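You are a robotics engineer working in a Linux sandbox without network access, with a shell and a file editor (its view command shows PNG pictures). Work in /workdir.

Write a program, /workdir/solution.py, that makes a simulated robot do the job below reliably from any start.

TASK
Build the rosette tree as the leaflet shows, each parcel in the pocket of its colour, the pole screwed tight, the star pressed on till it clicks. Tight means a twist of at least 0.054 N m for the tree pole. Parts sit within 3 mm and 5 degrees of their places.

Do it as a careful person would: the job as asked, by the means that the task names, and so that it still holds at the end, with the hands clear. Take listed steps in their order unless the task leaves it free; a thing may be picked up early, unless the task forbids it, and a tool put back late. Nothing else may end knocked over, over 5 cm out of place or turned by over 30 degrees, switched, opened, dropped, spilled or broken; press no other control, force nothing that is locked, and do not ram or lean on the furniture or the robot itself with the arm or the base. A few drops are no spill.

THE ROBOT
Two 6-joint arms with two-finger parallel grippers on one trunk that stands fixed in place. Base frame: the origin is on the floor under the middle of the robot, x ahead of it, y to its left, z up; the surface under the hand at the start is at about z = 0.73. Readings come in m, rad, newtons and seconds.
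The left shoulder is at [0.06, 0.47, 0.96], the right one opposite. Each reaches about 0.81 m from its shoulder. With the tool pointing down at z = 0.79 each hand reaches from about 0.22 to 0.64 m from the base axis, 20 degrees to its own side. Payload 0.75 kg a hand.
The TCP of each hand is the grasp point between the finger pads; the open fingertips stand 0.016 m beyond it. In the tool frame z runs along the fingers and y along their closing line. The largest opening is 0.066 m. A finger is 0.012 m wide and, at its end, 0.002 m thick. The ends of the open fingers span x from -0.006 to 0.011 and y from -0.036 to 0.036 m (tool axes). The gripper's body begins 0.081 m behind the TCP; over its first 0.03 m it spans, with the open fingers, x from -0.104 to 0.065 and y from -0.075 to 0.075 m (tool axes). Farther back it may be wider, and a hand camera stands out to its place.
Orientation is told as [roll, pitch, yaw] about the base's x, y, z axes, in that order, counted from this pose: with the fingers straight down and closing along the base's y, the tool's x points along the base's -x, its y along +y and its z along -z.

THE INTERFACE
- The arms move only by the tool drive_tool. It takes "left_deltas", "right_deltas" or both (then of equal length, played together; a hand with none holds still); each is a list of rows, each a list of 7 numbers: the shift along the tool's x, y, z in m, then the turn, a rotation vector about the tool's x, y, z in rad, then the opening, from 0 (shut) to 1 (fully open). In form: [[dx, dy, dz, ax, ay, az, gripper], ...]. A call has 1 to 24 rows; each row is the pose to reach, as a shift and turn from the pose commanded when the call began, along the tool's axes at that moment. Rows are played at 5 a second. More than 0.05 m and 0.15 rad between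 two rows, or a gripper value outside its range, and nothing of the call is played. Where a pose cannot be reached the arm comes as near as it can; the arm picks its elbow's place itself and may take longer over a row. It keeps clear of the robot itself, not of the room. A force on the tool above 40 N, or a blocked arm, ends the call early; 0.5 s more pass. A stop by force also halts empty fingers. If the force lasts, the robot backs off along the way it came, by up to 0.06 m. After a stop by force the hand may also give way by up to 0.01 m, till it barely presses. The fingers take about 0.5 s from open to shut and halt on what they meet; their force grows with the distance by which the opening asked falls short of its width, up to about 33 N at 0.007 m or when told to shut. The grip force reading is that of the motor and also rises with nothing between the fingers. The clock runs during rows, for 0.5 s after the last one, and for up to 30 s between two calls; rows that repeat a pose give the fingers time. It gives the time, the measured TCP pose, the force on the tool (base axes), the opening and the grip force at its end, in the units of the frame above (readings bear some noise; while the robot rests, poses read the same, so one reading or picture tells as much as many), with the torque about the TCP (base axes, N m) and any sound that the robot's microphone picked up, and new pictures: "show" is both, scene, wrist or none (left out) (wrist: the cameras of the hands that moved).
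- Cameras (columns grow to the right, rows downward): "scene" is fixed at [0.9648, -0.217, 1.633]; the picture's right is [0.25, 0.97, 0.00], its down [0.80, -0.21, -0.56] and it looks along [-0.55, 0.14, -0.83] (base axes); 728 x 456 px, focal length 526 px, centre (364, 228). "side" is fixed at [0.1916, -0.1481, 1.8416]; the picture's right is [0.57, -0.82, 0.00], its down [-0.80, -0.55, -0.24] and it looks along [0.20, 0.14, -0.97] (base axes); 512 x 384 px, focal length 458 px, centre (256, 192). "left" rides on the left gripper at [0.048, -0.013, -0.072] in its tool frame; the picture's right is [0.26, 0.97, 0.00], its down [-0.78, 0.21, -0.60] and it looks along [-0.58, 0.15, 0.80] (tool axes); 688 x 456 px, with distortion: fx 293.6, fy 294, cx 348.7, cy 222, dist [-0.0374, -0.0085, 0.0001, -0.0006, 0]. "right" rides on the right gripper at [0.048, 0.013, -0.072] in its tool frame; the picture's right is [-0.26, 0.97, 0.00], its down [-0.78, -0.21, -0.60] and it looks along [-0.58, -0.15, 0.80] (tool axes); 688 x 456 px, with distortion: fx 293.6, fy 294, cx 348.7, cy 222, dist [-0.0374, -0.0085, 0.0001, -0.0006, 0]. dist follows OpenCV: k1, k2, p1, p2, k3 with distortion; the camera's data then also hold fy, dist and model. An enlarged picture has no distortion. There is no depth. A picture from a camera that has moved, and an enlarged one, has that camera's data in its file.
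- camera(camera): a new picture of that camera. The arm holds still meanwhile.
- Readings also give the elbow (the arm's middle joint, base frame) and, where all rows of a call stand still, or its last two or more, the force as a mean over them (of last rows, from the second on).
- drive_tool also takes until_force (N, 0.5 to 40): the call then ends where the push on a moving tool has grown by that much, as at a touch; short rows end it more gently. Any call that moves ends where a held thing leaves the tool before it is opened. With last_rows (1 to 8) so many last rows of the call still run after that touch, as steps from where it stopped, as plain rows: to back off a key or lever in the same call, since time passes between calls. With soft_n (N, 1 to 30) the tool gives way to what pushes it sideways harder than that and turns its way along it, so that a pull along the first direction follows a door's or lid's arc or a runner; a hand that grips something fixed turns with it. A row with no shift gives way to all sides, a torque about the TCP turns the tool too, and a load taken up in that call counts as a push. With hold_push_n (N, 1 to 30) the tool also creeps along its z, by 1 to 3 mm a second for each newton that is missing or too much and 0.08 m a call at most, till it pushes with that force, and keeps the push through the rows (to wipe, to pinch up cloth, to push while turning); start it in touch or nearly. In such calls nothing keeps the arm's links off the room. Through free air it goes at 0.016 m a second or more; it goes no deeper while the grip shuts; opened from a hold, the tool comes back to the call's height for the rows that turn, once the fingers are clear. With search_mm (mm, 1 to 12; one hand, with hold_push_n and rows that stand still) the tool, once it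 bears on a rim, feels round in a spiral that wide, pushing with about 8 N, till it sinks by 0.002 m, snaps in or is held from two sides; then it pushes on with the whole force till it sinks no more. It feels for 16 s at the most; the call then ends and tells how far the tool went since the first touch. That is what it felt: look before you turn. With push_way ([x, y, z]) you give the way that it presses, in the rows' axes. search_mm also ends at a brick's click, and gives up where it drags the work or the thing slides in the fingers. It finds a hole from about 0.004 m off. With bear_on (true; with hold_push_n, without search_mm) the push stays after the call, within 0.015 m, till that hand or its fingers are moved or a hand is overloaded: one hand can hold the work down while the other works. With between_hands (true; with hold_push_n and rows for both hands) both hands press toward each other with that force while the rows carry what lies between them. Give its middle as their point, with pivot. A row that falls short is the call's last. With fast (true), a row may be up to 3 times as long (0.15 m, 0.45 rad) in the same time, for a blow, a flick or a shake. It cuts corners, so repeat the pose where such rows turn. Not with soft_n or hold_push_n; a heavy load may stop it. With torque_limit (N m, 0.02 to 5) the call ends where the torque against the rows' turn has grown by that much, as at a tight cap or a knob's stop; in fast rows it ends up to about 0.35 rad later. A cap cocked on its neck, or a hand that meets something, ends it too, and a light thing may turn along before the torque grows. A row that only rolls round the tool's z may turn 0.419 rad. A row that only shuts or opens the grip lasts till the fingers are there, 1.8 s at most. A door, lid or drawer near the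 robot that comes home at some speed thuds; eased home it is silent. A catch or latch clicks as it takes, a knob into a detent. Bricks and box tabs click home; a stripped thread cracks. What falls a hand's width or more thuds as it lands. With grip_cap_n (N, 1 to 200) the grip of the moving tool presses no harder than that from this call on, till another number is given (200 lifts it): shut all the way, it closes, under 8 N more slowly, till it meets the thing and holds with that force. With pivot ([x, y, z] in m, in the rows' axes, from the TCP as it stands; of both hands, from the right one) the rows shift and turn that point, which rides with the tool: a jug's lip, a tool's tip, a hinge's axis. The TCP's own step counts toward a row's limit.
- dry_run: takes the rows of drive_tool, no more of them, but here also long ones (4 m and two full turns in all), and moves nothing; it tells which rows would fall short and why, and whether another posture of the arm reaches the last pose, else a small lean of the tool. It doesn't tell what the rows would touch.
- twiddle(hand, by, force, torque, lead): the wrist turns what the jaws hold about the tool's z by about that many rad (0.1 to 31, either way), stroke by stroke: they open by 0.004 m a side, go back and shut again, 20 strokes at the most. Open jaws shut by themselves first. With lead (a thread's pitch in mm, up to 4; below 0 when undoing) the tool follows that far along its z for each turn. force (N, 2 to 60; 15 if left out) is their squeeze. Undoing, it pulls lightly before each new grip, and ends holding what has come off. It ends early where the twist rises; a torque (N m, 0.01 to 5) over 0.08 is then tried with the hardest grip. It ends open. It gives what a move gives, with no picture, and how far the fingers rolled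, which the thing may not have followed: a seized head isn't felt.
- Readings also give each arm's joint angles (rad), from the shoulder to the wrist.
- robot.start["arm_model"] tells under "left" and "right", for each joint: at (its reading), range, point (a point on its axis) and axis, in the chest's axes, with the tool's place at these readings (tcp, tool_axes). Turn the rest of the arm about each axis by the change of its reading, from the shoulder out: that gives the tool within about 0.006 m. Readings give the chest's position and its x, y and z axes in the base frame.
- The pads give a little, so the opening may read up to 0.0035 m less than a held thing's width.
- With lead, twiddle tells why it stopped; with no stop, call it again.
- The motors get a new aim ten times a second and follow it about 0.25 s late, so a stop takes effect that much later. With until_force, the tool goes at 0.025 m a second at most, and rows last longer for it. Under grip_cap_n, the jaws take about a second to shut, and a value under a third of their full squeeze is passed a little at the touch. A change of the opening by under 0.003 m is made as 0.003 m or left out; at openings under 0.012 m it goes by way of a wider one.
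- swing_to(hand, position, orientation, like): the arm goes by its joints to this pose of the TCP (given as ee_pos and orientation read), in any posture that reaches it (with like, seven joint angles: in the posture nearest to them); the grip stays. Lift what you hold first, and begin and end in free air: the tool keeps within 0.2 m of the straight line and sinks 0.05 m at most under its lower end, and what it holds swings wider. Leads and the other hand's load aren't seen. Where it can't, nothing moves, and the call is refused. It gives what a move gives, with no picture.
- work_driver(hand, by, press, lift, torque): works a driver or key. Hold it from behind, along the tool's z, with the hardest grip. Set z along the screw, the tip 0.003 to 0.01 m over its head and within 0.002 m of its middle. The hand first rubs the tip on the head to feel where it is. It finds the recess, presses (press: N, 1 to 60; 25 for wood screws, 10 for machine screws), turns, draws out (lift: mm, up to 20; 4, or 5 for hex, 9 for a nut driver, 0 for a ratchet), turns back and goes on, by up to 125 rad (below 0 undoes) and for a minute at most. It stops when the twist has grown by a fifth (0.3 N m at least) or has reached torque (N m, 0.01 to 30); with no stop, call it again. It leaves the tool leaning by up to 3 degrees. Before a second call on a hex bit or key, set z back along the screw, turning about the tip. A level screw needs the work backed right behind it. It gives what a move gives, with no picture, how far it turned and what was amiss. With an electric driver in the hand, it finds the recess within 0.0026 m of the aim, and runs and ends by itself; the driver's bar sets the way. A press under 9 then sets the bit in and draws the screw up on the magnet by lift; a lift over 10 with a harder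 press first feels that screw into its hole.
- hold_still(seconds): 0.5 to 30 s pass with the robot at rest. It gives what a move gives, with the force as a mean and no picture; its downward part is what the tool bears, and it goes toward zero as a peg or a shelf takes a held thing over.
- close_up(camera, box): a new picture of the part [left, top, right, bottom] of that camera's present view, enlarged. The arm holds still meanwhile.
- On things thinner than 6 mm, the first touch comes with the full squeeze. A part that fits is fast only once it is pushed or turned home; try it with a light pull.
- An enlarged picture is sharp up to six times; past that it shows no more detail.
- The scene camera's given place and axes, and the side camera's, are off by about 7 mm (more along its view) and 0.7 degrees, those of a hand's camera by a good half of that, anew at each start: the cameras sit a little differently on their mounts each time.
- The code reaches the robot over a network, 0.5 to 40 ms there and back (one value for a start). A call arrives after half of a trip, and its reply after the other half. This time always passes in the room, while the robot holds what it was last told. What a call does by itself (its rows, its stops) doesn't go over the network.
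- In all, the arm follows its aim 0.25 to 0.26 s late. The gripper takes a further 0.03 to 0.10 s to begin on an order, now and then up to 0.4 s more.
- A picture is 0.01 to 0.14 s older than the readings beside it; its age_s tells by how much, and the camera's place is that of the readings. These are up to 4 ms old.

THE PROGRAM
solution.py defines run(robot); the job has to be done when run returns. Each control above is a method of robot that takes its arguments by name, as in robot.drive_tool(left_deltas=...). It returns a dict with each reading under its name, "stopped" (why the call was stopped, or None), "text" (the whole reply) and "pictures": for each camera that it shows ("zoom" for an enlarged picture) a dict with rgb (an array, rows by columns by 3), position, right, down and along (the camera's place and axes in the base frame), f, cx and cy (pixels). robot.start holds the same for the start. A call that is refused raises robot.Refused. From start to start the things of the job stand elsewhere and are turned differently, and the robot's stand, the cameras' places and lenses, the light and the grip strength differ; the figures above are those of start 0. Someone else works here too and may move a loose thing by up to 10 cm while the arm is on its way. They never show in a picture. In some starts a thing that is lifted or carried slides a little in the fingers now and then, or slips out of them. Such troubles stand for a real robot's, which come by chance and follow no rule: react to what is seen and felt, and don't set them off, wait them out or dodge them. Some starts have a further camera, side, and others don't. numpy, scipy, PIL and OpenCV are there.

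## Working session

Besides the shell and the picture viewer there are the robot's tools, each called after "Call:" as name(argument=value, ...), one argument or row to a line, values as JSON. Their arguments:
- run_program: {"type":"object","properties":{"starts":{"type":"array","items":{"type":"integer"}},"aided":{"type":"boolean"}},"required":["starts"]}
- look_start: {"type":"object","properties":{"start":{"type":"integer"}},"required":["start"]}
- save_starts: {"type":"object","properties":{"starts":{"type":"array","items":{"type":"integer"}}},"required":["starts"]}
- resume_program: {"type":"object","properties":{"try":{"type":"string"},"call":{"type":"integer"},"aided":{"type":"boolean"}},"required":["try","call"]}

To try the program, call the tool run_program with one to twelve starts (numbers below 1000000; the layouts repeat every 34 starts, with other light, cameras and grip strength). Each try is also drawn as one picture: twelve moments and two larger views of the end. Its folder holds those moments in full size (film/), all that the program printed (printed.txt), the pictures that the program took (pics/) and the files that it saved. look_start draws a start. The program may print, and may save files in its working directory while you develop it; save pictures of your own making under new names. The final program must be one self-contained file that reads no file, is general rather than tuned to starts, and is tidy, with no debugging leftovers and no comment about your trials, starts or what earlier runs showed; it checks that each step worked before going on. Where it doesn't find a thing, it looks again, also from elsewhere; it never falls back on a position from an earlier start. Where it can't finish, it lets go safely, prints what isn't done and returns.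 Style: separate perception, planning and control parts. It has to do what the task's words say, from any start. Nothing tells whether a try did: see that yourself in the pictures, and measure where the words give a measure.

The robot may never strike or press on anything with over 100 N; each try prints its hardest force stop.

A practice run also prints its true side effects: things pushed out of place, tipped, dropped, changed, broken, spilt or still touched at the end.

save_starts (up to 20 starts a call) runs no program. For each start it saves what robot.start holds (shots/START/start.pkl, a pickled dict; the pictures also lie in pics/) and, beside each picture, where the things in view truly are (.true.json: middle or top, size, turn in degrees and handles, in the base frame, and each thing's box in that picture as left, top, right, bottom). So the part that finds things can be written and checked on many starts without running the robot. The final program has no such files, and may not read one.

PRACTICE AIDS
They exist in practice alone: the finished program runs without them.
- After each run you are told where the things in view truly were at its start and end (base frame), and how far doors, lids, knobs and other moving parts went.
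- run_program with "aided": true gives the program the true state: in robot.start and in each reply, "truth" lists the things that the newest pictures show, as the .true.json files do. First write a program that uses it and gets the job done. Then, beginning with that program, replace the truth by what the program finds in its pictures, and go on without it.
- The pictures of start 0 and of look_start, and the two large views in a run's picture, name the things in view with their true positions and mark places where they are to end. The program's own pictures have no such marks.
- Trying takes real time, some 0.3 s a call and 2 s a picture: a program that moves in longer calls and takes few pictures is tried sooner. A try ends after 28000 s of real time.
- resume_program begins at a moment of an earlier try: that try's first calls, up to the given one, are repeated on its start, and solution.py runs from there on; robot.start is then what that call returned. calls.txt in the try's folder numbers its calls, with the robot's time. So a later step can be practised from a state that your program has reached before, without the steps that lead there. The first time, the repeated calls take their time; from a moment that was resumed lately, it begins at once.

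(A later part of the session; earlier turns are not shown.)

```bash
cd /workdir && wc -l src/* && cat src/00_header.py src/20_control.py
```

```text
    17 src/00_header.py
   147 src/10_geometry.py
   182 src/15_shapes.py
   284 src/20_control.py
   140 src/30_views.py
   139 src/35_fit.py
   106 src/40_map.py
   258 src/42_parts.py
   161 src/45_finder.py
   139 src/47_gauge.py
   126 src/50_plan.py
    68 src/52_sights.py
   198 src/55_choose.py
   171 src/60_crew.py
   449 src/65_build.py
  2585 total
"""Builds the rosette tree: parcels, pole, trunk, rosettes with beads between them, and the star."""

import collections
import contextlib
import copy
import functools
import itertools
import math

import cv2
import numpy as np
from scipy.sparse.csgraph import dijkstra
from scipy.spatial.transform import Rotation

FULL_OPENING, HARDEST_GRIP = 0.066, 200
TABLE, MAT = 0.730, 0.739
SAFE_TWIST, PAD_FRICTION = 1.5 * 0.054, 0.35
# =============================================================================================
# Control
# =============================================================================================

class Trouble(Exception):
    """A step did not go as planned."""


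class Missing(Trouble):
    """A part is not where it was believed to be."""


class Askew(Trouble):
    """A part does not sit in the hand as it was believed to."""


class Arm:
    """Moves one arm to true poses, making up for its encoder offsets, sag and friction.

    `motor` holds the joint angles as the motors read them, `q` the true ones. `part` is what the
    hand holds and `hold` that part's pose in the tool's frame. `mate` is the other arm.
    """

    ROW_SHIFT, ROW_TURN, ROW_JOINT = 0.04, 0.13, 0.2
    AT_REST = np.array([3, 3, 3, 8, 8, 8]) * 1e-4
    STIFFNESS = np.array([58, 300, 380, 60, 60, 20])

    def __init__(self, robot, side):
        self.robot, self.side = robot, side
        self.links = Linkage(robot.start["arm_model"][side], robot.start["chest position"])
        self.offsets, self.lens_error = np.zeros(6), Pose()
        self.learned_lag = {1: np.zeros(6), -1: np.zeros(6)}
        self.opening, self.sounds, self.rested = FULL_OPENING, [], False
        self.part = self.hold = self.mate = self.reply = None
        self.read(robot.start)
        self.aim, self.aim_joints = self.links.forward(self.motor), self.motor.copy()
        self.lens = View(robot.start["pictures"][side], side)
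        self.mount = self.aim.inverse() @ self.lens.read
        self.body = hand_body(side)
        self.body_points = self.body.cloud(0.012)

    # ----- readings

    def read(self, reply):
        """Takes over the readings of a reply; the fine TCP reading refines the coarse joints."""
        def own(name):
            return reply[f"{self.side}_{name}"]
        coarse = self.links.from_readings(own("joint angles"))
        model = self.links.forward(coarse)
        axes = Rotation.from_euler("xyz", own("orientation")).as_matrix() @ TOOL_DOWN
        miss = np.r_[own("ee_pos") - model.p, rot_log(axes @ model.R.T)]
        weights = 1 / np.array([1e-4] * 3 + [1.2e-3] * 3)
        J = self.links.jacobian(coarse) * weights[:, None]
        self.motor = coarse + np.linalg.solve(J.T @ J + np.eye(6) / 7e-4 ** 2, J.T @ (miss * weights))
        self.width, self.squeeze, self.force = own("grip_width"), own("grasp_force"), np.array(own("force"))

    def note(self, reply):
        """Takes over the reply to a move of this arm; the other one has crept meanwhile."""
        self.read(reply)
        self.mate.read(reply)
        self.sounds += [line for line in reply["text"].splitlines() if line.startswith("heard")]
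        self.reply, self.rested = reply, False

    @property
    def q(self):
        return self.motor + self.offsets

    @property
    def pose(self):
        return self.links.forward(self.q)

    @property
    def hand(self):
        """The fingers and the hand's body, each with its pose."""
        return [(fingers(self.width), self.pose), (self.body, self.pose)]

    def lag(self, q, way):
        """How far each joint stands from its command while it turns in the direction `way`."""
        _, _, tool, axes = self.links.chain(q)
        upper, fore = math.sin(q[1] + 0.2), math.sin(q[1] + q[2])
        _, hand, _, roll, pitch, _ = axes @ np.cross(UP, tool.R[:, 2])
        rising = np.array([-3.2, -3.3 + 8 * upper + 1.1 * fore + 3.5 * hand, -4.5 + 4.2 * fore + 1.7 * hand,
                           -3.5 + 4.9 * roll - 1.1 * abs(roll), -4.5 + 4.9 * pitch - 1.1 * abs(pitch), -4.5])
        falling = np.array([2.4, 5.6 + 28.8 * upper + 21.5 * fore + 4.9 * hand, 14 * fore - 1.9 * hand,
                            4.5 + 4.9 * roll + 1.1 * abs(roll), 2.8 + 4.9 * pitch + 1.1 * abs(pitch), 3.0])
        return ((rising / 1000 + self.learned_lag[1]) * (1 + way)
                + (falling / 1000 + self.learned_lag[-1]) * (1 - way)) / 2

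    # ----- moves

    def deltas(self, poses):
        """The argument of drive_tool that commands some poses."""
        steps = [self.aim.inverse() @ pose for pose in poses]
        rows = np.array([[*step.p, *rot_log(step.R), self.opening / FULL_OPENING] for step in steps])
        return {f"{self.side}_deltas": rows.tolist()}

    def play(self, commands, **options):
        """Plays motor commands, one a row, in as few calls as the row limits allow."""
        rows, last = [], self.aim
        for command in commands:
            pose = self.links.forward(command)
            shift, turn = last.gap(pose)
            parts = int(max(shift / 0.049, turn / 0.147)) + 1
            rows += [last.towards(pose, k / parts) for k in range(1, parts)] + [pose]
            last = pose
        for first in range(0, len(rows), 24):
            batch = rows[first:first + 24]
            try:
                self.note(self.robot.drive_tool(**self.deltas(batch), **options))
            except self.robot.Refused as refusal:
                raise Trouble(f"a move of the {self.side} arm was refused: {refusal}") from None
            self.aim = batch[-1]
            if self.interrupted():
                gaps = [np.abs(command - self.aim_joints).max() for command in commands]
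                return self.play(commands[np.argmin(gaps):], **options)
        self.aim_joints = np.array(commands[-1])

    def aim_at(self, q):
        """Goes by the joints to true angles, after which the command is known exactly; False if refused."""
        command = q - self.offsets - self.lag(q, np.clip((q - self.q) / 0.01, -1, 1))
        pose = self.links.forward(command)
        angles = Rotation.from_matrix(pose.R @ TOOL_DOWN).as_euler("xyz")
        try:
            self.note(self.robot.swing_to(hand=self.side, position=pose.p.tolist(), orientation=angles.tolist(),
                                          like=self.links.to_readings(command)))
        except self.robot.Refused:
            return False
        self.aim, self.aim_joints = pose, command
        return True

    def halt(self):
        """Commands the place where the arm stands."""
        if not self.aim_at(self.q) or self.reply["stopped"]:
            self.aim, self.aim_joints = self.links.forward(self.motor), self.motor

    def interrupted(self):
        """Whether the last move ended early on a false alarm; a real cause is raised."""
        stop = self.reply["stopped"] or "out of reach" * ("out of reach" in self.reply["text"])
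        if stop:
            self.halt()
        if self.part and self.width < 0.004:
            part, self.part = self.part, None
            raise Missing(f"the {part.name} is not in the hand")
        if stop and "left the tool" not in stop:
            raise Trouble(f"the {self.side} arm did not get there: {stop}")
        return bool(stop)

    def swing(self, q):
        """Goes by the joints to true angles, in shorter legs where the long one is refused."""
        if not self.aim_at(q):
            if np.abs(q - self.q).max() < 0.1:
                raise Trouble(f"the {self.side} arm cannot swing there")
            self.swing((self.q + q) / 2)
            self.swing(q)
        elif self.interrupted():
            self.swing(q)

    def path(self, poses):
        """The true joint angles from here through some poses."""
        path = [self.q]
        for pose in poses:
            path.append(self.links.inverse(pose, path[-1]))
            if path[-1] is None:
                raise Trouble(f"a pose is out of the {self.side} arm's reach")
        return path

    def leading(self, path):
        """The motor commands for a path of true angles that begins here; they lead each joint by its friction."""
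        return [q - self.offsets - self.lag(q, np.clip((q - before) / self.AT_REST / 2, -1, 1))
                for before, q in zip(path, path[1:])]

    def through(self, poses, pace=1.0):
        """Goes through some poses in even rows."""
        points = [self.q]
        for target in self.path(poses)[1:]:
            start = points[-1]
            probes = [self.links.forward(start + (target - start) * k / 4) for k in range(5)]
            shift, turn = 4 * np.max([a.gap(b) for a, b in zip(probes, probes[1:])], axis=0)
            size = max(shift / self.ROW_SHIFT, turn / self.ROW_TURN, np.abs(target - start).max() / self.ROW_JOINT)
            count = int(size / pace) + 1
            points += [start + (target - start) * k / count for k in range(1, count + 1)]
        commands = self.leading(points)
        self.play(commands + commands[-1:])

    def turn_with_mate(self, centres, angle):
        """Takes both hands at once round an upright axis, which each knows by a point of its own."""
        turns = [rot_z(angle * share) for share in np.linspace(0, 1, int(abs(angle) / 0.09) + 2)[1:]]
        ours, theirs = (arm.leading(arm.path(arm.pose.turned(turn, centres[arm]) for turn in turns))
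                        for arm in (self, self.mate))
        rows = [self.mate.links.forward(command) for command in theirs]
        try:
            self.play(ours, **self.mate.deltas(rows))
        except Trouble:
            self.mate.halt()
            raise
        self.mate.aim, self.mate.aim_joints, self.mate.rested = rows[-1], theirs[-1], False

    def line(self, goal, pace):
        """Goes straight to a pose."""
        start = self.pose
        shift, turn = start.gap(goal)
        count = int(max(shift / 0.02, turn / 0.1)) + 1
        self.through([start.towards(goal, k / count) for k in range(1, count + 1)], pace)

    def nudge(self, goal, point=np.zeros(3), floor=-np.inf):
        """One short step to a pose near by; gives by how much a point of the tool's frame misses.

        While the point stays over the height `floor`, it is in free air, and the joints' lag is learned.
        """
        now, scale = self.pose, np.array([1, 1, 1, 0.06, 0.06, 0.06])
        miss = np.r_[goal.apply(point) - now.apply(point), rot_log(goal.R @ now.R.T)]
        J = self.links.jacobian(self.q)
        J[:3] += np.cross(J[3:].T, now.R @ point).T
        J *= scale[:, None]
        step = np.linalg.solve(J.T @ J + 0.012 ** 2 * np.eye(6), J.T @ (miss * scale))
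        way = np.sign(step) * (np.abs(step) > self.AT_REST)
        target = self.motor + step * np.abs(way)
        self.play([target - self.lag(self.q, way)] * 2)
        free = self.pose.apply(point)[2] > floor
        for sense, learned in self.learned_lag.items():
            learned[:3] += (0.5 * free * np.clip(self.motor - target, -0.008, 0.008) * (way == sense))[:3]
        return self.pose.apply(point) - goal.apply(point)

    def home_in(self, goal, point=np.zeros(3), lead=0.003 * UP, tolerance=0.0006):
        """Comes to a pose in shrinking steps from one side, until it is there within the tolerance."""
        for share in (1, 0.4, 0, 0, 0, 0, 0):
            miss = self.nudge(goal.shifted(share * lead), point)
            if not share and np.linalg.norm(miss * [1, 1, 0.6]) < tolerance:
                break

    def edge_to(self, goal, point, rim):
        """Steps down until it is in line with a pose, whether or not a rim at some height holds the point up."""
        floor = rim + 0.0012
        for count in range(6):
            miss = self.nudge(goal, point, floor)
            if np.linalg.norm(miss[:2]) < 0.0007 or (count >= 2 and self.pose.apply(point)[2] < floor):
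                break
            goal = goal.shifted(min(miss[2], 0) * UP)

    def press(self, rest, force):
        """Bears down with a force from the motor angles at which it rests on something."""
        J = self.links.jacobian(self.q)
        way = -np.sign(J[2]) * (np.abs(J[2]) > 0.02)
        self.play([rest - self.lag(self.q, way) - force * J[2] / self.STIFFNESS] * 2)

    def relax(self):
        """Takes the strain out of the joints, so that they creep less."""
        self.play([self.motor - self.lag(self.q, 0)])
        self.rested = True

    def grip(self, opening, rows=3, **options):
        """Sets the fingers' opening, in metres, and waits for them."""
        self.opening = opening
        self.play([self.aim_joints] * rows, **options)

    # ----- the hand's camera

    def true_camera(self, view):
        """Where the camera truly was when it took a picture."""
        mount = self.links.forward(view.motor).inverse() @ view.read
        return self.links.forward(view.motor + self.offsets) @ self.lens_error @ mount

    def camera_at(self, tool):
        """The hand's camera as it stands, or would stand, with the tool at a pose."""
        self.lens.pose = tool @ self.lens_error @ self.mount
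        return self.lens

    def look(self, point=None, radius=None):
        """Takes a picture at rest, enlarged to a radius round a point if those are given."""
        if not self.rested:
            self.relax()
        if point is None:
            reply = self.robot.camera(camera=self.side)
        else:
            lens = self.camera_at(self.pose)
            size = np.array(lens.size)
            zoom = np.clip(size[1] / 2 / lens.K[0, 0] * np.linalg.norm(point - lens.pose.p) / radius, 1, 6)
            corner = np.clip(lens.project(point) - size / zoom / 2, 0, size - size / zoom)
            reply = self.robot.close_up(camera=self.side, box=np.r_[corner, corner + size / zoom].astype(int).tolist())
        view = View(reply["pictures"][self.side if point is None else "zoom"], self.side)
        view.motor, view.tool, view.width = self.motor, self.pose, self.width
        view.pose = self.true_camera(view)
        view.screens = [(fingers(self.width), view.tool)]
        return view
```

```bash
cd /workdir && cat src/42_parts.py src/45_finder.py
```

```text
# =============================================================================================
# The parts and where they are believed to be
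# =============================================================================================

def block(half_x, half_y, low, high, corner=0):
    """A box with rounded upright edges, from millimetres: its middle, half sizes and corner radius."""
    return Pose(None, [0, 0, (low + high) / 2000]), np.array([half_x, half_y, (high - low) / 2]) / 1000, corner / 1000


def drum(radius, low, high):
    return block(radius, radius, low, high, radius)


def turned_rests(rotation, height, period):
    return [(rot_z(a) @ rotation, height) for a in np.arange(0, period - 0.01, np.pi / 12)]


class Grasp:
    """The tool's pose in a part's frame, with a point between the pads on the part's axis.

    Lengths are given in millimetres. The closing fingers turn a `skew` away, which leaves the grasp
    `firm`. A grasp that is not `exact` only serves to shift a part.
    """

    def __init__(self, cost, width, lean, pad, height, turn=Pose(), skew=0, exact=True):
        R = tool_axes(0, lean)
        self.pose = Pose(rot_z(skew)) @ turn @ Pose(R, (UP * height - R @ [pad[0], 1, pad[1]]) / 1000)
        self.cost, self.width, self.lean = cost + 5 * abs(skew), width * (1 + 0.7 * abs(skew)) / 1000, lean
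        self.firm = Grasp(cost, width, lean, pad, height) if skew else self
        self.exact = exact and not skew


LEAN_COSTS = {0.92: 0, 0.78: 0, 0.65: 0.3, 1.05: 0.5, 1.25: 1, 1.5: 1, 0.5: 0.5, 0.3: 0.5, 0.1: 0.7,
              -0.15: 1, -0.45: 2, -0.7: 3, -0.85: 3}


def tip_grasps(depth):
    return [Grasp(cost, 22, lean, (3.5 + 3 * math.sin(lean), 12.3), -depth) for lean, cost in LEAN_COSTS.items()]


class Part:
    """A loose part, with the pose in which it is believed to be and how far that may be off.

    middle:   the point on its axis that is seen as its middle from above
    rests:    its usual ways to lie on a level surface, each a rotation and the height of the middle
    falls:    its further ways to lie after a fall
    wobble:   how far it may tilt from those
    turns:    in how many ways round its axis it looks the same
    blocks:   the room that it takes
    height:   by how much it makes the tree grow
    tip:      the point that meets its seat, or the pole, first
    squeeze:  the grip that it bears, in newtons
    sight:    the radius round the fingertips that a close picture of it takes in
    strides:  how far ahead of it the hand goes, step by step, between two looks as it enters the pole
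    entered:  how deep the pole has to be in it before it can be slid down
    shows_tilt: whether the holding hand's camera can tell how it has tipped between the fingers
    sure:     the share of its outline that a close picture has to show
    tippings: the angles by which it may have tipped over its foot's edge
    """

    wobble, turns, size, sight, shows_tilt, sure, falls, tippings = 0.004, 24, "", 0.02, True, 0.52, [], [0.3]
    strides, entered = (0.003, 0.0055, 0.008), 0.0048

    def __init__(self, colour):
        self.colour, self.name = colour, f"{self.size} {colour} {self.kind}".strip()
        self.pose, self.spread, self.placed = None, None, False

    @property
    def centre(self):
        return self.pose.apply([0, 0, self.middle])

    @property
    def tip(self):
        return -self.height * UP

    def gripped(self, width, phase=None):
        """Its shape between fingers at some width; with its pleats, if it has any and their phase is given."""
        return self.solid

    def blocks_at(self, pose):
        return [(pose, shape) for shape in self.blocks]

    def alike(self, pose):
        return [pose @ Pose(rot_z(2 * np.pi * k / self.turns)) for k in range(self.turns)]

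    def tipped(self, pose):
        return [pose @ Pose().turned(rot_exp(angle * np.cross(UP, way)), self.tip + self.radius * way)
                for angle in self.tippings for way in map(level, np.arange(8) * np.pi / 4)]


class Parcel(Part):
    kind, solid, blocks, turns, sure = "parcel", PARCEL, [block(13, 13, -24, 0)], 4, 0.62
    radius, middle, height, squeeze, sight = 0.013, -0.012, 0.024, 8, 0.028
    rests, falls = turned_rests(np.eye(3), 0.012, np.pi / 2), turned_rests(rot_y(np.pi / 2), 0.013, 2 * np.pi)
    grasps = [Grasp(cost + more, 26, lean, (4, pad), -depth, skew=skew)
              for lean, cost in {0.35: 0, 0.6: 0.3, 0.1: 0.5, 0.8: 1, 0.95: 1.5, 1.2: 2, -0.25: 1.5, -0.55: 3}.items()
              for pad, depth, more in [(10, 6, 0), (10, 2, 1), (17, 9, 3)]
              for skew in (0, -0.15, 0.15, -0.3, 0.3, -0.5, 0.5)]
    grasps += [Grasp(7, 37, lean, (4, 10), -6, Pose(rot_z(np.pi / 4))) for lean in (0.35, 0.6, 0.7, 0.8, 0.95, 1.2)]


class Pole(Part):
    kind, solid, blocks, wobble, shows_tilt = "pole", POLE, [drum(5, -236.5, 0)], 0.04, False
    radius, middle, height, squeeze, sight = 0.005, -0.22, POLE_LENGTH, 15, 0.13
    rests, tip, tippings = [(np.eye(3), 0.017)], -(POLE_LENGTH + STUD_LENGTH) * UP, [0.04, 0.08]
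    grasps = [Grasp(cost + more, 14, lean, (3.5, 6), -depth)
              for lean, cost in [(1.4, 0), (1.2, 1)] for depth, more in [(105, 0), (60, 1)]]
    twin_grasps = [[Grasp(cost, 14, lean, (3.5, pad), -depth)
                    for lean, pad, cost in [(1.4, 6, 0), (1.75, 7, 1), (1.6, 11, 3), (1.8, 11, 3)]]
                   for depth in (25, 105)]


class Trunk(Part):
    kind, solid, blocks = "trunk", TRUNK, [drum(13, -50, 0)]
    radius, middle, height, squeeze, sight = 0.013, -0.025, 0.05, 14, 0.045
    rests, falls = [(np.eye(3), 0.025)], turned_rests(rot_y(np.pi / 2), 0.013, 2 * np.pi)
    grasps = [Grasp(cost, 26, lean, (3.5, 8), -10) for lean, cost in LEAN_COSTS.items()]


class Bead(Part):
    kind, solid, blocks = "bead", BEAD, [drum(11, -10, 0)]
    radius, middle, height, squeeze = 0.010, -0.005, 0.01, 18
    rests, grasps = [(np.eye(3), 0.005)], tip_grasps(4.5)


class Rosette(Part):
    kind, middle, height, squeeze, shows_tilt = "rosette", -0.017, 0.015, 1, False
    grasps, strides, entered = tip_grasps(5.8), (0.003,), 0.0105

    def __init__(self, rank):
        radius, foot = 68 - 7.2 * rank, 24 - 0.6 * rank
        self.pleats, self.sure = (radius, 24.6 - 0.75 * rank, 27 - 3 * rank // 2), [0.38, 0.29][rank % 2]
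        self.size = ["giant", "huge", "large", "medium", "small", "little", "tiny"][rank]
        self.solid, self.blocks = rosette_solid(radius, foot), [drum(11, -15, 0), drum(radius, -foot, -11)]
        self.radius, self.rests = radius / 1000, [(np.eye(3), foot / 1000 + self.middle)]
        super().__init__(["green", "cream"][rank % 2])

    def gripped(self, width, phase=None):
        solid = self.solid if phase is None else pleated_solid(*self.pleats, phase)
        return solid.squashed(np.interp(width, [0.015, 0.018, 0.021], [0.75, 0.905, 0.95]))


class Star(Part):
    kind, solid, turns, wobble, tip = "star", STAR, 2, 0.1, np.zeros(3)
    blocks = [drum(10, 0, 16), block(4, 15, 6, 28), block(4, 8, 28, 52)]
    radius, middle, height, squeeze, sight = 0.013, 0.008, 0.0135, 14, 0.042
    rests, falls = turned_rests(rot_y(np.pi / 2 + 0.14), 0.0108, 2 * np.pi), turned_rests(np.eye(3), 0.008, np.pi)
    grasps = [Grasp(cost + more + abs(spin), 29, lean, (3, 9), height,
                    Pose().turned(rot_exp([spin, 0, 0]), UP * 0.027), exact=not spin)
              for lean, cost in {1.4: 0, 1.57: 0.3, 1.15: 1, -1.4: 1, -1.57: 1.3, -1.15: 2}.items()
              for height, more in [(14, 0), (19, 0.5)] for spin in (0, 0.8 * np.pi, -0.8 * np.pi)]


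class Scene:
    """The workplace: the mat's corners, the leaflet, base, cup and small posts, and the parts in order.

    `refuted` lists the places at which a close look did not find a part.
    """

    def __init__(self):
        self.mat = self.leaflet = self.base = self.cup = None
        self.posts, self.refuted, self.pole = [], [], Pole("wooden")
        self.parts = [Parcel(colour) for colour in ("blue", "red") * 2] + [self.pole, Trunk("brown")]
        for rank in range(7):
            self.parts += [Rosette(rank), Bead("red") if rank < 6 else Star("gold")]

    @property
    def mat_top(self):
        return self.base.p[2] - BASE_HEIGHT

    def loose(self):
        return [part for part in self.parts if not part.placed]

    def due(self):
        """The loose parts that are like the one to be placed next."""
        wanted = self.parts[len(self.parts) - len(self.loose())]
        return [part for part in self.loose() if part.name == wanted.name]

    def move_base(self, pose):
        """Corrects the base's pose, and with it those of all that has been put on it."""
        for part in self.parts:
            if part.placed:
                part.pose = pose @ self.base.inverse() @ part.pose
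        self.base = pose

    def beyond_mat(self, point):
        """How far a point lies outside the mat, and the way out across the nearest edge."""
        outside = np.r_[self.mat[0] - point[:2], point[:2] - self.mat[1]]
        return outside.max(), level([np.pi, -np.pi / 2, 0, np.pi / 2][outside.argmax()])

    def resting_poses(self, part, xy, rests):
        """The poses in which a part can rest at a place, flat or leaning on the mat's edge, with their spreads."""
        (beyond, out), step, slack = self.beyond_mat(xy), MAT - TABLE, 0.004
        floor = BASE_HEIGHT * (np.abs(self.base.inverse().apply([*xy, MAT])[:2]).max() < 0.06)
        tilts = np.linspace(1.0, math.asin(min(0.8, step / (2 * part.radius))), 100)
        for rotation, height in rests:
            ways = [(floor, 0.0)] * int(beyond < slack) + [(-step, 0.0)] * int(beyond > part.radius - slack)
            overhangs = step / np.tan(tilts) - part.radius * np.cos(tilts) + height * np.sin(tilts)
            if -slack < beyond < overhangs[-1] + slack:
                leaning = np.interp(beyond + slack * np.array([-1, 0, 1]), np.maximum.accumulate(overhangs), tilts)
                ways += [(part.radius * math.sin(tilt) - step, tilt) for tilt in leaning]
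            for foot, tilt in ways:
                R, wobble = rot_exp(np.cross(UP, out) * tilt) @ rotation, part.wobble + tilt ** 2 / 2
                yield (Pose(R, np.r_[xy, self.mat_top + foot + height * math.cos(tilt)] - R[:, 2] * part.middle),
                       [0.006, 0.006, 0.003, wobble, wobble, 0.3])

    def cocked_poses(self, part):
        """The poses, with their spreads, in which a part may have stuck on the pole's top."""
        top, tilts = self.pole.pose, [0 * UP] + [angle * level(k * np.pi / 4) for angle in (0.2, 0.4) for k in range(8)]
        return [(top @ Pose(rot_exp(tilt), -depth * UP) @ Pose(None, -part.tip), [0.004] * 3 + [0.1] * 3)
                for tilt in tilts for depth in (0.007, 0.003, 0.011)]

    def rival_poses(self, part):
        """Other poses, with their spreads, that a part may have about its believed place."""
        if self.pole.placed and np.linalg.norm(part.pose.apply(part.tip) - self.pole.pose.p) < 0.018:
            return self.cocked_poses(part)
        spread = np.maximum(part.spread, [0.003] * 3 + [0.06] * 3)
        rivals = [(pose, spread) for pose in [part.pose, *part.tipped(part.pose)]]
        rivals += self.resting_poses(part, part.centre[:2], part.rests + part.falls)
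        return [(pose.shifted(rise * UP), spread) for pose, spread in rivals for rise in (0, -0.005, 0.005)]

    def seat(self, part):
        """The pose in which a part that is due belongs. The far pockets are filled first, while the way is free."""
        if part.kind == "parcel":
            pockets = [self.base @ Pose(None, floor + UP * part.height)
                       for colour, floor in POCKETS if colour == part.colour]
            filled = sum(other.placed for other in self.parts if other.name == part.name)
            return sorted(pockets, key=lambda pocket: -pocket.p[0])[filled]
        grown = sum(other.height for other in self.parts[self.parts.index(self.pole) + 1:] if other.placed)
        height = {"pole": POLE_LENGTH, "star": POLE_LENGTH - part.height}.get(part.kind, grown + part.height)
        return self.base @ Pose(None, UP * height)

    def screens(self):
        """The tall things that hide others."""
        return [(LEAFLET, self.leaflet)] + [(part.solid, part.pose) for part in self.parts if part.placed]

    def others(self, but=None):
        """All the parts that may hide one of them."""
        return [(part.solid, part.pose) for part in self.parts if part.pose and part is not but]

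    def ground(self):
        """The table, the mat and the deck on which the robot's arms stand, as blocks with their frames."""
        half = (self.mat[1] - self.mat[0]) * 500
        return [(Pose(None, [0.6, 0, self.mat_top + TABLE - MAT]), block(1000, 1500, -200, 0)),
                (Pose(None, np.r_[self.mat.mean(0), self.mat_top]), block(*half, -200, 0)),
                (Pose(None, [-0.11, 0, 0.845]), block(300, 1000, -300, 0))]

    def tree(self):
        """The base in its fence and what has been put on it."""
        return [(self.base, block(*size)) for size in [(60, 60, -30, 0), (70, 28, -30, -10), (28, 70, -30, -10)]] + [
            shape for part in self.parts if part.placed for shape in part.blocks_at(part.pose)]

    def things(self, but=None):
        """All else that stands on the table."""
        fixed = [(self.leaflet @ Pose(None, [0.05, 0, 0]), block(50, 218, 0, 335))]
        fixed += [(post, drum(4, -20, 0)) for post in self.posts] + [(self.cup, drum(15, -32, 0))] * bool(self.cup)
        lying = [part for part in self.loose() if part.pose and part is not but]
        return fixed + [shape for part in lying for shape in part.blocks_at(part.pose)]
# =============================================================================================
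# Perception: finding things
# =============================================================================================

def find_leaflet(points):
    """The pose of the middle of the leaflet's foot, from the many features on its sloping face."""
    points = points[(points[:, 2] > MAT + 0.05) & (points[:, 0] > 0.5) & (points[:, 0] < 0.95)]
    if len(points) < 30:
        raise Trouble("the leaflet is not in sight")
    trios = points[np.random.default_rng(0).integers(len(points), size=(200, 3))]
    normals = unit(np.cross(trios[:, 1] - trios[:, 0], trios[:, 2] - trios[:, 0]) + 1e-12)
    near = np.abs(points @ normals.T - (trios[:, 0] * normals).sum(1)) < 0.003
    face = points[near[:, near.sum(0).argmax()]]
    middle = face.mean(0)
    behind = np.linalg.svd(face - middle, full_matrices=False)[2][2]
    behind *= -np.sign(behind[2])
    across = unit(np.cross(UP, behind))
    upward = np.cross(behind, across)
    middle += across * np.percentile((face - middle) @ across, [0.5, 99.5]).mean()
    return Pose(np.c_[behind, across, upward], middle - upward * (middle[2] - MAT) / upward[2])


class Finder:
    """Finds things in a set of wide pictures: by colour on maps first, then by their edges."""

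    ORDER = ["parcel", "rosette", "star", "trunk", "bead", "pole"]

    def __init__(self, scene, views, casts, screens):
        self.scene, self.layers, self.screens = scene, [], screens
        for view in views:
            logarithm = np.log(view.rgb[::4, ::4][clear_share(view)[::4, ::4] > 0] + 6.0) - casts[view.side]
            grey = casts[view.side] + np.percentile(logarithm.mean(1), 70)
            self.layers.append((view, clear_share(view, screens), grey))
        self.lowest, self.low, self.high = (TopView(self.layers, height) for height in (0.737, 0.746, 0.758))
        self.open = (self.lowest.seen & self.high.seen).astype(np.uint8)

    def views_of(self, point, count=4):
        """The views that show a point best."""
        def merit(layer):
            view, clear, _ = layer
            return sample(clear, view.project(point)[None, None])[0, 0] / np.linalg.norm(point - view.pose.p)
        return [layer[0] for layer in sorted(self.layers, key=merit)[::-1][:count] if merit(layer) > 0]

    def strike_out(self, solid, pose, margin=3):
        """Keeps further finds away from the place of a known thing."""
        outline = cv2.convexHull(TopView.cell(pose.apply(solid.quads.reshape(-1, 3)))[:, ::-1].astype(np.int32))
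        cv2.fillConvexPoly(self.open, outline, 0)
        cv2.polylines(self.open, [outline], True, 0, 2 * margin)

    def peaks(self, score, least, count=12):
        """The highest scores, with their places, where nothing has been found yet."""
        score = np.where(self.open, score, 0)
        for _ in range(count):
            cell = np.unravel_index(score.argmax(), score.shape)
            if score[cell] < least:
                break
            yield score[cell], TopView.place(cell)
            cv2.circle(score, (int(cell[1]), int(cell[0])), 12, 0, -1)

    def find_mat(self):
        """The corners of the rectangle that holds most grey and least wood."""
        grey = 1 - 2 * np.clip(self.low.share("wood") + self.low.share("brown"), 0, 1)
        grey = np.where(self.low.seen & (self.low.light > -0.45), grey, 0)
        ends = [(200, 450), (300, 900)]
        for axis in (1, 0, 1):
            running = np.cumsum(np.take(grey, range(*ends[1 - axis]), 1 - axis).sum(1 - axis))
            last = (running - np.minimum.accumulate(running)).argmax()
            ends[axis] = running[:last].argmin(), last
        return TopView.place(np.array(ends).T + 0.5)

    def find_base(self):
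        """The base's pose, turned so that its pockets' colours are those of POCKETS."""
        shares = {colour: self.high.share(colour) for colour in ("brown", "red", "blue")}
        for _, xy in self.peaks(cv2.blur(np.maximum.reduce(list(shares.values())), (120, 120)), 0.4):
            guesses = [(Pose(R, np.r_[xy, height]), [0.006] * 3 + [0.02, 0.02, 0.3])
                       for R, height in turned_rests(rot_z(-np.pi / 4), MAT + BASE_HEIGHT, np.pi / 2)]
            fit = best_fit(BASE, self.views_of(guesses[0][0].p, 6), guesses, 0.01)
            if fit.support > 0.5:
                def agreement(pose):
                    return sum(mean_within(shares[colour], 8)[tuple(TopView.cell(pose.apply(place)))]
                               for colour, place in POCKETS)
                return max((fit.pose @ Pose(rot_z(a)) for a in (0, np.pi / 2)), key=agreement)
        raise Trouble("the base is not in sight")

    def likeness(self, part):
        """A map of how much each cell looks like the middle of a part, and the least that counts."""
        size = part.radius * 1000
        if part.kind == "rosette":
            green = self.low.share("green")
            if part.colour == "green":
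                return mean_within(green, size - 2, 14) - mean_within(green, size + 8, size + 2), 0.45
            spokes = [top.spokes(size - 4, 15) - top.spokes(size + 3, size - 3) / 2 for top in (self.low, self.lowest)]
            return np.maximum(*spokes) + self.high.holes() - mean_within(green, size), 0.35
        tint, inner, outer, least = {"parcel": (part.colour, 15, 22, 0.25), "star": ("gold", 7, 14, 0.3),
                                     "trunk": ("brown", 12, 28, 0.4), "bead": ("red", 11, 16, 0.2),
                                     "pole": ("wood", 13, 22, 0.3)}[part.kind]
        shares = [top.share(tint) for top in (self.low, self.lowest if part.kind == "bead" else self.high)]
        if part.kind == "parcel":
            shares = [cv2.morphologyEx(share, cv2.MORPH_CLOSE, np.ones((7, 7))) for share in shares]
        return np.maximum(*(mean_within(s, inner) - mean_within(s, outer + 6, outer) for s in shares)), least

    def has_size(self, rosette, xy):
        """Whether the rim of a rosette at some place fits this one best among those of its colour."""
        rivals = [part for part in self.scene.parts if (part.kind, part.colour) == (rosette.kind, rosette.colour)]
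        return rosette is max(rivals, key=lambda part: self.low.rim(xy, part.radius) + self.lowest.rim(xy, part.radius))

    def fit(self, part, guesses, reach):
        views = self.views_of(guesses[0][0].apply(part.solid.middle))
        return best_fit(part.solid, views, guesses, reach, self.screens)

    def fit_resting(self, part, xy):
        """Fits a part at a place as it usually lies, or as fallen over where that is clearly better."""
        fit = self.fit(part, list(self.scene.resting_poses(part, xy, part.rests)), 0.008)
        if part.falls and fit.support < part.sure + 0.1:
            fit = clearly_better(fit, self.fit(part, list(self.scene.resting_poses(part, xy, part.falls)), 0.008), 0.15)
        return fit

    def accept(self, part, fit):
        part.pose, part.spread = fit.pose, fit.spread
        self.strike_out(part.solid, part.pose)

    def seek(self, part):
        """Takes the first clear fit at a likely place, or else the best one that no close look has refuted."""
        doubtful = []
        for likeness, xy in self.peaks(*self.likeness(part)):
            if part.kind == "rosette" and not self.has_size(part, xy):
                continue
            fit = self.fit_resting(part, xy)
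            if fit.support > part.sure:
                return self.accept(part, fit)
            refuted = any(np.linalg.norm(xy - place) <= 0.015 for place in self.scene.refuted)
            if fit.support > 0.55 * part.sure and not refuted:
                doubtful.append((likeness * fit.support / (1 + 10 * max(0, self.scene.beyond_mat(xy)[0] - 0.1)), fit))
        if doubtful:
            self.accept(part, max(doubtful, key=lambda pair: pair[0])[1])

    def find_parts(self, parts):
        """Confirms the parts that have a pose, unless their place is out of sight, and seeks the others."""
        for part in self.scene.parts:
            if part.placed:
                self.strike_out(part.solid, part.pose)
            elif part in parts and part.pose and len(self.views_of(part.centre)) > 1:
                fit, part.pose = self.fit(part, [(part.pose, part.spread)], 0.004), None
                if fit.support > 0.8 * part.sure:
                    self.accept(part, fit)
        for kind in self.ORDER:
            for part in parts:
                if part.kind == kind and not part.pose:
                    self.seek(part)
            self.strike_out(BASE, self.scene.base, 10)
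        if self.scene.pole in parts and self.scene.pole.pose:
            self.scene.cup = Pose(None, np.r_[self.scene.pole.centre[:2], self.scene.mat_top + 0.032])

    def find_posts(self):
        """The poses of small wooden pegs that stand on the mat."""
        wood, posts = self.low.share("wood"), []
        for _, xy in self.peaks(mean_within(wood, 4) - 2 * mean_within(wood, 12, 7), 0.15):
            guess = Pose(None, np.r_[xy, self.scene.mat_top + 0.009])
            fit = best_fit(POST, self.views_of(guess.p), [(guess, [0.005] * 3 + [0.004] * 3)], 0.006, self.screens)
            posts += [fit.pose] * int(fit.support > 0.6)
        return posts
```

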